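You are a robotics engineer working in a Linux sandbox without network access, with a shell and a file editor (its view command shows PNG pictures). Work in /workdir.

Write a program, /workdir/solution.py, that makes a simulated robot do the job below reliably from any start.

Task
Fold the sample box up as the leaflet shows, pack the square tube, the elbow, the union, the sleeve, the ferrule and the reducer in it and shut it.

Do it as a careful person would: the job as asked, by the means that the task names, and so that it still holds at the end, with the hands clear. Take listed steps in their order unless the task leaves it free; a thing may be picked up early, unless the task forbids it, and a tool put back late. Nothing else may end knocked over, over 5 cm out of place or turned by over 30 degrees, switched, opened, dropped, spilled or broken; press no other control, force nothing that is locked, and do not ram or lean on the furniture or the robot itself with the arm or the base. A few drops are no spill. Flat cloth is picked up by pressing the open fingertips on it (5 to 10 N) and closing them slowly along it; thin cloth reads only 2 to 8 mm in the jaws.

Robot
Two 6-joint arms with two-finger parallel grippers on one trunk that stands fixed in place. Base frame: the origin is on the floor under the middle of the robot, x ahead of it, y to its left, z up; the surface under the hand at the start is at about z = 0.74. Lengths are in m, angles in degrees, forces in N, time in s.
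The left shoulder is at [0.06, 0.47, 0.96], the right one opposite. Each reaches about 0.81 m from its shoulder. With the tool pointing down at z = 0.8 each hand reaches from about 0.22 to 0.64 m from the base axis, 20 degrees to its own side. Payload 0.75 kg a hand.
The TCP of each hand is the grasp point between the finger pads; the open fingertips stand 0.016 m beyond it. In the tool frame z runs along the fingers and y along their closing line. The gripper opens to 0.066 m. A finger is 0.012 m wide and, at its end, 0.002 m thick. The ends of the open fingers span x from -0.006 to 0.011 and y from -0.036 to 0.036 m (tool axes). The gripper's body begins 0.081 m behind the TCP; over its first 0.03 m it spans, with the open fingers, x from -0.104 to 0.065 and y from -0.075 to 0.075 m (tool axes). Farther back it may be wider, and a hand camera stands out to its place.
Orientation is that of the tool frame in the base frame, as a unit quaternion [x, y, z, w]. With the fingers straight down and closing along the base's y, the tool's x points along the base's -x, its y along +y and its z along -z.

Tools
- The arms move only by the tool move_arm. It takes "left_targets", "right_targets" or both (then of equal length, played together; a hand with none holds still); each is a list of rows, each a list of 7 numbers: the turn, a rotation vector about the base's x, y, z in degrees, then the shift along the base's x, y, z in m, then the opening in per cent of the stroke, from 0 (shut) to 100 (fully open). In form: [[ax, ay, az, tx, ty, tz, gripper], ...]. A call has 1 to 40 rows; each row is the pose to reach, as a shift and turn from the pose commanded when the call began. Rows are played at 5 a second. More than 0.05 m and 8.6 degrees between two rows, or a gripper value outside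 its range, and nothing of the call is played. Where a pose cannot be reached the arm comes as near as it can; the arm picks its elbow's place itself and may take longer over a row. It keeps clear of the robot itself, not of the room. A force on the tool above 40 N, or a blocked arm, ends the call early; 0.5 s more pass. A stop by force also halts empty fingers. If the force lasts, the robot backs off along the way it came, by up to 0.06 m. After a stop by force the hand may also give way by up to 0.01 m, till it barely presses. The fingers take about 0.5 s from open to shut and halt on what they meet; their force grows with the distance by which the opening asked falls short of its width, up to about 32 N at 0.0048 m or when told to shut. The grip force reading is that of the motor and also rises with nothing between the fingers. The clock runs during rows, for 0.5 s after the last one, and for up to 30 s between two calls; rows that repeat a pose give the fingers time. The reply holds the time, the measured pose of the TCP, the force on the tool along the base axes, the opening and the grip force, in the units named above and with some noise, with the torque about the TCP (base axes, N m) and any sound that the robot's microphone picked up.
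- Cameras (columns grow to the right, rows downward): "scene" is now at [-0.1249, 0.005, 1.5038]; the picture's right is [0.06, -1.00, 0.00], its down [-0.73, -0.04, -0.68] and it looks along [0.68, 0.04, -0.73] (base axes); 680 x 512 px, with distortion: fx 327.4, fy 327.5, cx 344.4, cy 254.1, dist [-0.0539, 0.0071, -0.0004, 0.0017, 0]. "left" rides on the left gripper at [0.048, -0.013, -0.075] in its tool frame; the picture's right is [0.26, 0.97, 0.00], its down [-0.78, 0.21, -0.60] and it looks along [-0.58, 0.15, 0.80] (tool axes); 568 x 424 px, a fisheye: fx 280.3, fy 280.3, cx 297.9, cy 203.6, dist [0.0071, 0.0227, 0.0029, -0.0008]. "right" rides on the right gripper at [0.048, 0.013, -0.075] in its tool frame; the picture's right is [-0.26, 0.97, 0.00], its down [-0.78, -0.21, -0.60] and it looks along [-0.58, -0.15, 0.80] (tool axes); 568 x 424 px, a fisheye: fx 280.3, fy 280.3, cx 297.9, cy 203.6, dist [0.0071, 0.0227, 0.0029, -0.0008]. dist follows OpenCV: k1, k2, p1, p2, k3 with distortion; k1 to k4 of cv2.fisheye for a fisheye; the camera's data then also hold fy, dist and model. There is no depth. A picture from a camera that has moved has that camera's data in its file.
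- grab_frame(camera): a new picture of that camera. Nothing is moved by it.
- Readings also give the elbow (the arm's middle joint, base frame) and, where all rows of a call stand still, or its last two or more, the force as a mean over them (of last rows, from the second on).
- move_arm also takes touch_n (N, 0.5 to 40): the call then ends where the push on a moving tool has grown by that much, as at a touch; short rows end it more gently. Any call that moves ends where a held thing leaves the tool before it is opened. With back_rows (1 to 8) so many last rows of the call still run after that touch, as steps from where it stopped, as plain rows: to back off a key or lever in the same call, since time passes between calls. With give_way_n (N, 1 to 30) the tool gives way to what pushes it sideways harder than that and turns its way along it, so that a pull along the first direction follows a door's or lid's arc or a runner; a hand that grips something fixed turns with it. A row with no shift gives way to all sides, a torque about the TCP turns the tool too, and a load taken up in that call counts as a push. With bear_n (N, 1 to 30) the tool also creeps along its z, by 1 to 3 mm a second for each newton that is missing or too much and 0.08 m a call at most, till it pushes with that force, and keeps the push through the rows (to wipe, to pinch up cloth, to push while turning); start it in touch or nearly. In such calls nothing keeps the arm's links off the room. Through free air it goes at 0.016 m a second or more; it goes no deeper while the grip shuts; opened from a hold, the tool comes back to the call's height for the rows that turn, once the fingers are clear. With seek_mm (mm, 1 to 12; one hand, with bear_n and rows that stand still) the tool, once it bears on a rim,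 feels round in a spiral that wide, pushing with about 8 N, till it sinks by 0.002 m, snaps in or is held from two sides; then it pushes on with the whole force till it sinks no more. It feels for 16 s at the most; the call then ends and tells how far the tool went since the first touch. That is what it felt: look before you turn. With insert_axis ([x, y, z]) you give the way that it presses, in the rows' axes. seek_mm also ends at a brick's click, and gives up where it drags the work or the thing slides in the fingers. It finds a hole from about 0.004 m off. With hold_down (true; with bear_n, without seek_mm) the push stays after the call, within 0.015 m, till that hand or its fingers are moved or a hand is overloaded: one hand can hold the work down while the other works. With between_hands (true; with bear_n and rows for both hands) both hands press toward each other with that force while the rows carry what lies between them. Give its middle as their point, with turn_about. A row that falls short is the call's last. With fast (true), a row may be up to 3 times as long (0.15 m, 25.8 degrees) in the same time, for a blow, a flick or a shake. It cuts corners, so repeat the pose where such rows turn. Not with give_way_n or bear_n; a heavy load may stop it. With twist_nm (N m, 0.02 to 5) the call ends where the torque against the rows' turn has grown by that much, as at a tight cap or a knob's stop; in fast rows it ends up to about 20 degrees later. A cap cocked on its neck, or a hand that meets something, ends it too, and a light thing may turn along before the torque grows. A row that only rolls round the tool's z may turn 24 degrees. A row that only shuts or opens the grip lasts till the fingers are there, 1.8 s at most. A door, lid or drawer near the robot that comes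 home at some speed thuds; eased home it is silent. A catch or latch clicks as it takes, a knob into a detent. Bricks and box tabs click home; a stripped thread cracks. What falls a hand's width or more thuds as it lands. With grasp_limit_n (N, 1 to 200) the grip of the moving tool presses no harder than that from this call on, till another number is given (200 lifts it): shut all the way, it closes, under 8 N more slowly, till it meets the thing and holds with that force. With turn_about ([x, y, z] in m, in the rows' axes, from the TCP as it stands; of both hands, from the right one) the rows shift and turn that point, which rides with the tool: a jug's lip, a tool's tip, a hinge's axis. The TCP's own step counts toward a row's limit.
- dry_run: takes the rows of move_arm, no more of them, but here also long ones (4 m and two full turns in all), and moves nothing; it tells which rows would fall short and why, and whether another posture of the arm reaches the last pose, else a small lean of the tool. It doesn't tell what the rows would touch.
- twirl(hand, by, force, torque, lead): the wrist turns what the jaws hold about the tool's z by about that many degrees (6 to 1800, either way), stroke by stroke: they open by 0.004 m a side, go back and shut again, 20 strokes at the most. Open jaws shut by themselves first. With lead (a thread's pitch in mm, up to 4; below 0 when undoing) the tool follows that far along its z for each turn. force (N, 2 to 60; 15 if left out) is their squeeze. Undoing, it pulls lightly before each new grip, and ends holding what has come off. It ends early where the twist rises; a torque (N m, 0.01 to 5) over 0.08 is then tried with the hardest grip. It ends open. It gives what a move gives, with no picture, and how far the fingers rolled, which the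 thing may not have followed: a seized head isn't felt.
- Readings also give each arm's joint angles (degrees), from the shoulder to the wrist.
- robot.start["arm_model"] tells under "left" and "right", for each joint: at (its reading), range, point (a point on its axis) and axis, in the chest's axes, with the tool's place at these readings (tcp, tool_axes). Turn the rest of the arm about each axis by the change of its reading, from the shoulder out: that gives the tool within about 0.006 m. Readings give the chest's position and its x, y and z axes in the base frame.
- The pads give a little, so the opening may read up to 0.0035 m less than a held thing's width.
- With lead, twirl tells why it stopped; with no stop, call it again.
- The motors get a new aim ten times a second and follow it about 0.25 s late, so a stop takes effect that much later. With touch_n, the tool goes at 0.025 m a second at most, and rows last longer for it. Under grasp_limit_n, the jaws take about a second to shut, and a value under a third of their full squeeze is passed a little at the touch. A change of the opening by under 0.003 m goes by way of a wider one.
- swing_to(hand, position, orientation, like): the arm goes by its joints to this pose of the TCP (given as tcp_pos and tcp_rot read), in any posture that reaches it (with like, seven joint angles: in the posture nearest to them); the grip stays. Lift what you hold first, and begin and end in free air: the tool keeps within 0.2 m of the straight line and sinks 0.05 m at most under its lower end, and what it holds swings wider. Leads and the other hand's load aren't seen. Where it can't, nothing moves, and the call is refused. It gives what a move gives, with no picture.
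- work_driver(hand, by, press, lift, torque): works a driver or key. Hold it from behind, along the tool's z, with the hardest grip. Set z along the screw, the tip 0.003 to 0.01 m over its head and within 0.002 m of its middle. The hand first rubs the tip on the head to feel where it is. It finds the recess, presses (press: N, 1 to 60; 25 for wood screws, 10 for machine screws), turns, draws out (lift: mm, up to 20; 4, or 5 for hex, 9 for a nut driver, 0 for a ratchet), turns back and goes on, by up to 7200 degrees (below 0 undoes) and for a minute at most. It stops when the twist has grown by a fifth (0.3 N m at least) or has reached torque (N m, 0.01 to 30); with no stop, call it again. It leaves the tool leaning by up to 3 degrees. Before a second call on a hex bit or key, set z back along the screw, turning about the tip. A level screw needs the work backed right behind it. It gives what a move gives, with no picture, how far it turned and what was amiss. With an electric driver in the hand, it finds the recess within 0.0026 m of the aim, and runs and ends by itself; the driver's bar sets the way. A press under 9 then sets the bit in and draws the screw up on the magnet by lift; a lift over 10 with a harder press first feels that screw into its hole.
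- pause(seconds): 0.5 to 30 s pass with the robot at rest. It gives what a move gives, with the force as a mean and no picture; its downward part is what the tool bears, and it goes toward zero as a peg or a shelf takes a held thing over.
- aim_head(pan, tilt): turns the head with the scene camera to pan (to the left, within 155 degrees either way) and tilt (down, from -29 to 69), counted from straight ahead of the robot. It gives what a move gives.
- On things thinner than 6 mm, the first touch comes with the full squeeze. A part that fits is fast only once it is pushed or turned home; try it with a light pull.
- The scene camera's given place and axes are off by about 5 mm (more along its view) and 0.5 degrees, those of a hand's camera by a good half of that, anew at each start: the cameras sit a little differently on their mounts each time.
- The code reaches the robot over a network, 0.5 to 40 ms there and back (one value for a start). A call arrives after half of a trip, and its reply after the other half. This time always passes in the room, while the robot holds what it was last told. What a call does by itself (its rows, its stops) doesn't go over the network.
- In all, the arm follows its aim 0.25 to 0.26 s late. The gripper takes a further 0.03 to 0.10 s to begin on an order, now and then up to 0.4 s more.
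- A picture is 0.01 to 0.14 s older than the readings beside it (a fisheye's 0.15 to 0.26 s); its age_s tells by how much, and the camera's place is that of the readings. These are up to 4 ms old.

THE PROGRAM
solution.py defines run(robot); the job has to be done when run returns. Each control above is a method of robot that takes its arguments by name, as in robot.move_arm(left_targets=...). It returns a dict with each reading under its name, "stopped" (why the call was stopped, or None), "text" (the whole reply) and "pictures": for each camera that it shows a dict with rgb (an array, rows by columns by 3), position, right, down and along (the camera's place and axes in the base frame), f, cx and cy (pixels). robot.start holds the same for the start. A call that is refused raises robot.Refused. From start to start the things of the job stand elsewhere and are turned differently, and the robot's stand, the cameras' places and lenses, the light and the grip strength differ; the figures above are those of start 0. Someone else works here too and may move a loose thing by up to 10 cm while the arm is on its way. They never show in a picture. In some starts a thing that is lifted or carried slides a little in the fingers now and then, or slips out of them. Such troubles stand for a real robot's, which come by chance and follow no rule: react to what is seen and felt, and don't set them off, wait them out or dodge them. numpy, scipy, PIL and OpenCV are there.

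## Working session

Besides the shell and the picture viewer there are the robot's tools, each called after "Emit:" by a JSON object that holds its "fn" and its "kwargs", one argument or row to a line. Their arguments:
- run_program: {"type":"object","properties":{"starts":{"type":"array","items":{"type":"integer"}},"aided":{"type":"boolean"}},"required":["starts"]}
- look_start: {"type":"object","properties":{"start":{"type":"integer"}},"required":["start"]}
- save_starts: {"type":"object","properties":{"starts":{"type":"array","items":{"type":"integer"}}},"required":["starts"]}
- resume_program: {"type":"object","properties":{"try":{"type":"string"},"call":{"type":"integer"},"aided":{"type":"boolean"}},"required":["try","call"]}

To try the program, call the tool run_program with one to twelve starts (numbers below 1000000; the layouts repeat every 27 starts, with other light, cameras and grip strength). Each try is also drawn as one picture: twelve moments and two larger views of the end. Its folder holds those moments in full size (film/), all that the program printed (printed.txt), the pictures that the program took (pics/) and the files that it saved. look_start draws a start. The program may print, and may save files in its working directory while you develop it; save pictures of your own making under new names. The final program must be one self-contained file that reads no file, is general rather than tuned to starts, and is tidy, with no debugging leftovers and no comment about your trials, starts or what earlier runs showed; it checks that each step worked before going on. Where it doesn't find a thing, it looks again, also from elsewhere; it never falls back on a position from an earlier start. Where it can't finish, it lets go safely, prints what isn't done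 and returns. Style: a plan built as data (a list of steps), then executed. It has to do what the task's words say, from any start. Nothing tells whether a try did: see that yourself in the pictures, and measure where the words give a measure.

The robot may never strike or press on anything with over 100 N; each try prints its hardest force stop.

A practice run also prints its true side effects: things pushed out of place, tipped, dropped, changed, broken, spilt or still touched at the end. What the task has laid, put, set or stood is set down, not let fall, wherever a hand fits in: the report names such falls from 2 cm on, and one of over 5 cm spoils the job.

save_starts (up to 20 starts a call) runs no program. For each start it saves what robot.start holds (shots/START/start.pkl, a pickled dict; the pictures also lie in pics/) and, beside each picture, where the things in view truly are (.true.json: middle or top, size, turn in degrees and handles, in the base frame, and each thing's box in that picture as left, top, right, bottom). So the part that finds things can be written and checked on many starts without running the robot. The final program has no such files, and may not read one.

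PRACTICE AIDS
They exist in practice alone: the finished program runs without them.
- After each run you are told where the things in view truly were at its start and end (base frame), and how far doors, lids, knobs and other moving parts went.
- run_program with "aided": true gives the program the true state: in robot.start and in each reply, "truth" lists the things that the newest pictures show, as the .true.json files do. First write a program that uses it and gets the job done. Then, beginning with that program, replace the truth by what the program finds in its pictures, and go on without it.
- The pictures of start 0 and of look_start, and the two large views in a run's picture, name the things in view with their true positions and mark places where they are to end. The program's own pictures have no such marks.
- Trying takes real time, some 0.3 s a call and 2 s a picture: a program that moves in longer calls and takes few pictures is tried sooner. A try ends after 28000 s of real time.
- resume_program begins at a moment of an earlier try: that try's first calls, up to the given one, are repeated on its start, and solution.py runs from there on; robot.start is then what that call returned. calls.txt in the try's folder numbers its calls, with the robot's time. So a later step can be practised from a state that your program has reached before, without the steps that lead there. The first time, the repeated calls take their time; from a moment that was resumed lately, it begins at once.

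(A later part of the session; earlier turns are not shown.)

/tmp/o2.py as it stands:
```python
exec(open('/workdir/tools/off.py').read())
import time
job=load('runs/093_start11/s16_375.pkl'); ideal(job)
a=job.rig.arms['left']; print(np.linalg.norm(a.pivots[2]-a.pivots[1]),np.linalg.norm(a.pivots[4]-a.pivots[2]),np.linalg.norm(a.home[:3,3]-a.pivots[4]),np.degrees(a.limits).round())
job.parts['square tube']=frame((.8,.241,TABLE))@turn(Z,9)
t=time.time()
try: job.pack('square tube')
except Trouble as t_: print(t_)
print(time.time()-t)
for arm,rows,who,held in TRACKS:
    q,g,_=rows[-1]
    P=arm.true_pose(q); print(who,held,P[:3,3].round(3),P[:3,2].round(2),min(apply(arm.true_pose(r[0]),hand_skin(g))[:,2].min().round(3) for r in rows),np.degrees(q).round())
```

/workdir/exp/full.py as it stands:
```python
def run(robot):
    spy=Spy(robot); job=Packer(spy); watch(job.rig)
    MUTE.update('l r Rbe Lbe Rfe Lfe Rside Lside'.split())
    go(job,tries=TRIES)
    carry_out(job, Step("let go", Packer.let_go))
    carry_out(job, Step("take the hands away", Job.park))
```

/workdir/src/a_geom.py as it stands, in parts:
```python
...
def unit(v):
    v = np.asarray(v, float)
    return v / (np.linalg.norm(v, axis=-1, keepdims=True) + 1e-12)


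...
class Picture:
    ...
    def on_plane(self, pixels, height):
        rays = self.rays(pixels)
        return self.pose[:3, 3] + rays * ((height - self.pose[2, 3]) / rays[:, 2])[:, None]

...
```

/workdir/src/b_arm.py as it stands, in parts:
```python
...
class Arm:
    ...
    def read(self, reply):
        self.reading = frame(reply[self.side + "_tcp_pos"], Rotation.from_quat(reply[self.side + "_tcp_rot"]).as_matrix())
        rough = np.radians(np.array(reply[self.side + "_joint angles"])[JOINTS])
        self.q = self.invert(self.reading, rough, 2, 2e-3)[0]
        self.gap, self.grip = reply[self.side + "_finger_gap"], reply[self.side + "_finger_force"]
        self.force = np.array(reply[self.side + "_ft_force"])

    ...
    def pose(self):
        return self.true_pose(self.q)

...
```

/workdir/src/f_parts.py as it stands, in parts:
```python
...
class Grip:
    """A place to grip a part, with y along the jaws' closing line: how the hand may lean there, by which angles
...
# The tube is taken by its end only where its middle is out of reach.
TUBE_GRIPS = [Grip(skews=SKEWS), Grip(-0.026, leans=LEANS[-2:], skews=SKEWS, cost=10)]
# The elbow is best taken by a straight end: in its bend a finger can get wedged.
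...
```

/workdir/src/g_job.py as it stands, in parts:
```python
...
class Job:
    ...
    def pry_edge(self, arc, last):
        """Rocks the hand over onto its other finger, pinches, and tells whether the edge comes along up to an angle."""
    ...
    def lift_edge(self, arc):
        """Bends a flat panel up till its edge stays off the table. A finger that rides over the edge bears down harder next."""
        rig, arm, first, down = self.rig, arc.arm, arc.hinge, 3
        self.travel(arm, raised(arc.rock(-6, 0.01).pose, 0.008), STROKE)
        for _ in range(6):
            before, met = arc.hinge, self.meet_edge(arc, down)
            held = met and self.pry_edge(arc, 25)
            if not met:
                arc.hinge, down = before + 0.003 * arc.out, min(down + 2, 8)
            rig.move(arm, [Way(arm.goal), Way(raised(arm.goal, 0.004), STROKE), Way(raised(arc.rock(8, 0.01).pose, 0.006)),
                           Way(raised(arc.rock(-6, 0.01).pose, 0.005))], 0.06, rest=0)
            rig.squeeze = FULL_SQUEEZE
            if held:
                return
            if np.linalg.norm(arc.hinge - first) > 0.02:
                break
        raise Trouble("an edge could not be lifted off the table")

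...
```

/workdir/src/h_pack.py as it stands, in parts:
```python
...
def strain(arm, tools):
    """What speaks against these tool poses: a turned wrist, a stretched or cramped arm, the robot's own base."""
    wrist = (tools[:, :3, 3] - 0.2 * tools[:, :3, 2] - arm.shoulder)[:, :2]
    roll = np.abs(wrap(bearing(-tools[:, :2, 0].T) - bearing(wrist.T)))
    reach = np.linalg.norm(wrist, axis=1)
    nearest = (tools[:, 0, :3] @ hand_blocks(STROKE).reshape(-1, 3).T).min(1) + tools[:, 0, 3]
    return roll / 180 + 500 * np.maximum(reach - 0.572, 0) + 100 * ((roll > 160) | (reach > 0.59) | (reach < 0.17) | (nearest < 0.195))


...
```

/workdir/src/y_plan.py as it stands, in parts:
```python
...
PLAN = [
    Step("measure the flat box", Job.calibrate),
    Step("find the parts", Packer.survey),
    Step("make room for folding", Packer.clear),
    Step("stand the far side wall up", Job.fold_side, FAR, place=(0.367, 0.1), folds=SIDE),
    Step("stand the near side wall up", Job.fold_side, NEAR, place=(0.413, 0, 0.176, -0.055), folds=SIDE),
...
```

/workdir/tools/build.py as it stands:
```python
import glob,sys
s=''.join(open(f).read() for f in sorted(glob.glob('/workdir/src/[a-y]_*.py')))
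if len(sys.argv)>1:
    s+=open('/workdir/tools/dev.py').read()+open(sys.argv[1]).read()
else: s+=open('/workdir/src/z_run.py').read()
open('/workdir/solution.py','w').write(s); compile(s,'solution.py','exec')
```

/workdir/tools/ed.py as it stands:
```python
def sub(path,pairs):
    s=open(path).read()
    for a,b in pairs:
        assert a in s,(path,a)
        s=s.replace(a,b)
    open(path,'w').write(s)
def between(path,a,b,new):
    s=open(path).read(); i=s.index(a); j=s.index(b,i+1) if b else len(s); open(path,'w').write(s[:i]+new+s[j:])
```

```bash
cd /workdir; cat > /tmp/e3.py <<'EOF'
exec(open('/workdir/tools/ed.py').read())
sub('src/h_pack.py',[
('''    wrist = (tools[:, :3, 3] - 0.2 * tools[:, :3, 2] - arm.shoulder)[:, :2]
''','''    wrist = tools[:, :3, 3] - 0.2 * tools[:, :3, 2] - arm.shoulder
'''),
('reach = np.linalg.norm(wrist, axis=1)','reach = np.linalg.norm(wrist[:, :2], axis=1) + 3.3 * np.minimum(wrist[:, 2], 0) ** 2'),
('(reach > 0.59)','(reach > 0.596)'),
])
sub('src/f_parts.py',[('Grip(-0.026,','Grip(-0.033,')])
EOF
python3 /tmp/e3.py; grep -n "def bearing" -A3 src/a_geom.py;  python3 tools/build.py; python3 /tmp/o2.py
```

```text
83:def bearing(vector):
84-    return np.degrees(np.arctan2(vector[1], vector[0]))
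85-
86-
0.3058416910756281 0.29999323325701865 0.1997116170882405 [[-175.  175.]
 [-104.   70.]
 [   2.  178.]
 [-175.  175.]
 [-105.  126.]
 [-175.  175.]]
1.0189881324768066
travel None [0.732 0.267 0.811] [ 0.74 -0.28 -0.62] 0.795 [ 16.  56.  63.  23.  11. -28.]
move None [0.761 0.256 0.762] [ 0.74 -0.28 -0.62] 0.745 [ 17.  70.  44.  15.  15. -19.]
move square tube [0.761 0.256 0.762] [ 0.74 -0.28 -0.62] 0.745 [ 17.  70.  44.  15.  15. -19.]
travel square tube [0.547 0.313 0.837] [ 0.79 -0.   -0.62] 0.745 [ 26.  27. 117.  57. -23. -40.]
move square tube [0.547 0.313 0.763] [ 0.79 -0.   -0.62] 0.746 [ 26.  39. 115.  41. -30. -22.]
move square tube [0.547 0.313 0.763] [ 0.79 -0.   -0.62] 0.746 [ 26.  39. 115.  41. -30. -22.]
move None [0.547 0.313 0.837] [ 0.79 -0.   -0.62] 0.746 [ 26.  27. 117.  57. -23. -40.]
travel None [0.591 0.313 0.827] [ 0. -0. -1.] 0.8 [17. 49. 57. -1. 74. 16.]
move None [0.591 0.313 0.762] [ 0. -0. -1.] 0.745 [17. 55. 59. -1. 67. 16.]
move square tube [0.591 0.313 0.762] [ 0. -0. -1.] 0.745 [17. 55. 59. -1. 67. 16.]
travel square tube [0.301 0.014 0.838] [-0.  0. -1.] 0.745 [ 63.  40.  72.  -1.  68. -76.]
move square tube [0.301 0.014 0.764] [ 0. -0. -1.] 0.748 [ 63.  47.  75.  -1.  59. -76.]
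move square tube [0.301 0.014 0.764] [ 0. -0. -1.] 0.748 [ 63.  47.  75.  -1.  59. -76.]
move None [0.301 0.014 0.838] [ 0. -0. -1.] 0.748 [ 63.  40.  72.  -1.  68. -76.]
```

```bash
cd /workdir; sed -n 78,170p src/a_geom.py; cat src/e_calib.py; python3 -m pyflakes solution.py 2>&1 | head; head -20 solution.py; cat tools/build.py
```

```text
def heading(degrees):
    return np.array([np.cos(np.radians(degrees)), np.sin(np.radians(degrees)), 0.0])


def bearing(vector):
    return np.degrees(np.arctan2(vector[1], vector[0]))


def tool_axes(along, closing):
    """Tool axes with the fingers along one direction and their closing line nearest to another."""
    z = unit(along)
    y = unit(closing - z * np.dot(closing, z))
    return np.column_stack([np.cross(y, z), y, z])


# ---------------------------------------------------------------- pictures

class Picture:
    """One picture with its lens, its pose in the room and two maps: log brightness and log red/blue."""

    def __init__(self, data):
        self.rgb = np.asarray(data["rgb"])[..., :3]
        axes = Rotation.from_matrix(np.column_stack([data["right"], data["down"], data["along"]])).as_matrix()
        self.pose = frame(data["position"], axes)
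        self.focal = np.array([data["f"], data.get("fy", data["f"])], float)
        self.centre = np.array([data["cx"], data["cy"]], float)
        self.dist = np.array(data.get("dist", np.zeros(5)), float)
        self.fisheye = data.get("model") == "fisheye"
        values = self.rgb.astype(np.float32) + 4
        self.warmth = gaussian_filter(np.log(values[..., 0] / values[..., 2]), 0.8)
        self.light = gaussian_filter(np.log(values.mean(2)), 0.7)
        self.hidden, self.cast = np.zeros(self.light.shape, np.float32), (0.0, 0.0)

    def table_cast(self):
        """The colour ratios of the table, which is the bright and least brown part of what lies at its height."""
        pixels = self.project(np.stack(np.broadcast_arrays(np.arange(0.3, 0.68, 0.008)[:, None], np.arange(-0.52, 0.52, 0.008), TABLE), -1))
        light, warmth = self.sample(self.light, pixels), self.sample(self.warmth, pixels)
        if (light > 0).sum() < 100:
            raise Trouble("the table is not in view")
        lit = light > np.percentile(light[light > 0], 90) - 0.5
        table = pixels[lit & (warmth < np.percentile(warmth[lit], 15) + 0.12)]
        return [np.median(self.sample(layer, table)) for layer in self.ratios]

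    @cached_property
    def ratios(self):
        logs = np.log(gaussian_filter(self.rgb.astype(np.float32) + 4, (0.7, 0.7, 0)))
        return logs[..., 0] - logs[..., 1], logs[..., 1] - logs[..., 2]

    @cached_property
    def colours(self):
        """Log red/green and log green/blue, both against the table's, and log brightness."""
        return [layer - cast for layer, cast in zip(self.ratios, self.cast)] + [self.light]

    @cached_property
    def brown(self):
        """Up to 1 where the picture shows card, down to -1 where it shows something else, 0 where the robot hides it."""
        return np.clip((self.colours[0] + self.colours[1] - 0.23) / 0.12, -1, 1) * (1 - self.hidden)

    def lens(self, local):
        """Pixels of points given in the camera's frame."""
        k = self.dist
        if self.fisheye:
            radius = np.hypot(local[..., 0], local[..., 1]) + 1e-12
            angle = np.minimum(np.arctan2(radius, local[..., 2]), 1.7)
            a2 = angle * angle
            scale = angle * (1 + a2 * (k[0] + a2 * (k[1] + a2 * (k[2] + a2 * k[3])))) / radius
            return local[..., :2] * scale[..., None] * self.focal + self.centre
        depth = np.maximum(local[..., 2], 1e-3)
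        x, y = local[..., 0] / depth, local[..., 1] / depth
        r2 = np.minimum(x * x + y * y, 3.0)
        gain = 1 + r2 * (k[0] + r2 * (k[1] + r2 * k[4]))
        bent = np.stack([x * gain + 2 * k[2] * x * y + k[3] * (r2 + 2 * x * x),
                         y * gain + k[2] * (r2 + 2 * y * y) + 2 * k[3] * x * y], -1)
        return bent * self.focal + self.centre

    def project(self, points):
        return self.lens(apply(inverse(self.pose), points))

    def rays(self, pixels):
        pixels = np.asarray(pixels, float).reshape(-1, 1, 2)
        matrix = np.array([[self.focal[0], 0, self.centre[0]], [0, self.focal[1], self.centre[1]], [0, 0, 1]])
        undo = cv2.fisheye.undistortPoints if self.fisheye else cv2.undistortPoints
        flat = undo(pixels, matrix, self.dist).reshape(-1, 2)
        return unit(np.column_stack([flat, np.ones(len(flat))])) @ self.pose[:3, :3].T

    def on_plane(self, pixels, height):
        rays = self.rays(pixels)
        return self.pose[:3, 3] + rays * ((height - self.pose[2, 3]) / rays[:, 2])[:, None]

    def sample(self, image, pixels, outside=0.0):
        return map_coordinates(image, [pixels[..., 1], pixels[..., 0]], order=1, cval=outside)


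# ---------------------------------------------------------------- calibration

# The left hand's views of the blank (x, y, z, yaw, lean, roll); the right hand mirrors them.
VIEWS = [(0.30, 0.19, 0.93, 0, 0, 0), (0.30, 0.15, 0.86, -45, 5, 0), (0.42, 0.2, 0.88, -90, 10, 0), (0.45, 0.15, 0.85, -70, 25, 30),
         (0.32, 0.14, 0.85, 0, 20, 40), (0.27, 0.2, 0.85, -45, 5, -10), (0.37, 0.22, 0.83, -70, 20, 0)]


def leaning(yaw, lean, roll=0):
    """Tool axes: fingers down, then leant toward the heading yaw and rolled about themselves (degrees)."""
    return rot(Z * np.radians(yaw)) @ rot(Y * np.radians(180 - lean)) @ rot(Z * np.radians(roll))


def fit_arms(arms, pictures, pose):
    """Fits the arms' joint offsets, the cameras' mounts and the blank's pose to pictures of the flat blank."""
    mounts = {side: fit_mount(pictures[side], side) for side in arms}

    def unpack(values):
        blank = shifted(pose, np.r_[0, 0, values[24], values[25:27], 0])
        return blank, {side: (values[12 * i:12 * i + 6], mounts[side] @ twist(values[12 * i + 6:12 * i + 12]))
                       for i, side in enumerate(arms)}

    def misfit(values, views):
        blank, models = unpack(values)
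        rows = [values / np.array(([0.015, 0.012, 0.012, 0.05, 0.02, 0.08] + [0.005] * 3 + [0.0007] * 3) * 2 + [0.03, 0.02, 0.02])]
        for side, q, seen, root in views:
            expected = inverse(arms[side].chain(q + models[side][0])[0] @ models[side][1]) @ blank
            rows.append(root @ np.r_[rotvec(expected[:3, :3] @ seen[:3, :3].T), expected[:3, 3] - seen[:3, 3]])
        return np.concatenate(rows)

    values = np.zeros(27)
    for spans, rolls, least in (((45, 35, 25, 16, 10, 6, 3, 3), (0, -6, 6), 0.7), ((14, 9, 6, 3, 3), (0,), 0.7), ((6, 3, 2), (0,), 0.75)):
        blank, models = unpack(values)
        views = []
        for side, arm in arms.items():
            for picture in pictures[side]:
                for roll in rolls:
                    picture.pose = arm.chain(picture.q + models[side][0])[0] @ turn(Z, roll) @ models[side][1]
                    found, information, share = fit_view(picture, Box(blank), spans)
                    if share > least:
                        axes = np.kron(np.eye(2), picture.pose[:3, :3].T)
                        seen = inverse(picture.pose) @ found
                        spread = axes @ np.linalg.inv(information + np.eye(6)) @ axes.T * 9 + np.diag([0.003] * 3 + [0.0008] * 3) ** 2
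                        views.append((side, picture.q, seen, np.linalg.cholesky(np.linalg.inv(spread)).T))
                        break
        values = least_squares(misfit, values, args=(views,), x_scale=0.01, loss="soft_l1").x
    blank, models = unpack(values)
    for side, arm in arms.items():
        arm.offsets, arm.mount = models[side]
        arm.goal = arm.pose
    return blank, {side: sum(view[0] == side for view in views) for side in arms}
python3.13: No module named pyflakes
import re
from functools import cached_property
from itertools import combinations, product

import cv2
import numpy as np
from scipy.ndimage import gaussian_filter, map_coordinates, median_filter
from scipy.optimize import least_squares
from scipy.spatial.distance import cdist
from scipy.spatial.transform import Rotation

TABLE = 0.74
CARD = 0.0016
X, Y, Z = np.eye(3)


class Trouble(Exception):
    """A step that could not be done."""


import glob,sys
s=''.join(open(f).read() for f in sorted(glob.glob('/workdir/src/[a-y]_*.py')))
if len(sys.argv)>1:
    s+=open('/workdir/tools/dev.py').read()+open(sys.argv[1]).read()
else: s+=open('/workdir/src/z_run.py').read()
open('/workdir/solution.py','w').write(s); compile(s,'solution.py','exec')
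```

```bash
cd /workdir; cat > tools/lint.py <<'EOF'
import ast,re,collections
src=open('/workdir/solution.py').read(); tree=ast.parse(src)
uses=collections.Counter()
for n in ast.walk(tree):
    if isinstance(n,ast.Name) and isinstance(n.ctx,ast.Load): uses[n.id]+=1
    if isinstance(n,ast.Attribute) and isinstance(n.ctx,ast.Load): uses[n.attr]+=1
for n in ast.walk(tree):
    if isinstance(n,(ast.FunctionDef,ast.ClassDef)) and not uses[n.name] and not n.name.startswith('__'): print('unused def',n.name,n.lineno)
    if isinstance(n,ast.Attribute) and isinstance(n.ctx,ast.Store) and not uses[n.attr]: print('unused attr',n.attr,n.lineno)
    if isinstance(n,ast.alias) and not uses[n.asname or n.name]: print('unused import',n.name)
    if isinstance(n,ast.FunctionDef):
        loads={m.id for m in ast.walk(n) if isinstance(m,ast.Name) and isinstance(m.ctx,ast.Load)}
        for m in ast.walk(n):
            if isinstance(m,ast.Name) and isinstance(m.ctx,ast.Store) and m.id not in loads and m.id!='_': print('unused var',m.id,m.lineno)
        for a in n.args.args:
            if a.arg not in loads and a.arg!='self': print('unused arg',a.arg,n.name)
for n in tree.body:
    if isinstance(n,ast.Assign):
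        for m in ast.walk(n.targets[0]):
            if isinstance(m,ast.Name) and not uses[m.id]: print('unused const',m.id)
print('long',[(i+1,len(l)) for i,l in enumerate(src.splitlines()) if len(l)>150])
EOF
python3 tools/lint.py; grep -n "tool_axes\|on_plane" tools/*.py exp/full.py | head
```

```text
unused def tool_axes 87
unused def run 1881
unused def on_plane 164
long [(1444, 152), (1578, 156), (1603, 155), (1610, 156), (1612, 155), (1776, 151), (1779, 151)]
tools/kin.py:8:        s.p=np.array(m['tcp'])+c; s.R=Rot.from_matrix(np.array(m['tool_axes']).T).as_matrix(); s.lim=np.radians(np.array(m['range'])[IDX])
```

```bash
cd /workdir; cat > /tmp/e4.py <<'EOF'
exec(open('/workdir/tools/ed.py').read())
sub('src/g_job.py',[
('''            held = met and self.pry_edge(arc, 25)
            if not met:
                arc.hinge, down = before + 0.003 * arc.out, min(down + 2, 8)
''','''            felt, held = arc.hinge, met and self.pry_edge(arc, 25)
            if not met:
                arc.hinge, down = before + 0.003 * arc.out, min(down + 2, 8)
            elif not held:
                arc.hinge = felt
'''),
])
sub('src/a_geom.py',[
('''def tool_axes(along, closing):
    """Tool axes with the fingers along one direction and their closing line nearest to another."""
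    z = unit(along)
    y = unit(closing - z * np.dot(closing, z))
    return np.column_stack([np.cross(y, z), y, z])


''',''),
('''    def on_plane(self, pixels, height):
        rays = self.rays(pixels)
        return self.pose[:3, 3] + rays * ((height - self.pose[2, 3]) / rays[:, 2])[:, None]

''',''),
('import re\n','''"""Folds the sample box, packs the six parts in it and shuts it.

The job is the list PLAN near the end of this file. Each of its steps is checked with the cameras, and tried again if it
did not work. Lengths are in m, angles in degrees unless they are a joint's or a rotation vector's, forces in N.
"""
import re
'''),
])
EOF
python3 /tmp/e4.py; python3 tools/build.py; python3 tools/lint.py; grep -n "tool_axes(\|on_plane(" tools/dev.py tools/off.py; cp -r src keep/src_094; python3 tools/build.py exp/full.py
```

```text
unused def run 1877
long [(1440, 152), (1574, 156), (1599, 155), (1606, 156), (1608, 155), (1772, 151), (1775, 151)]
```

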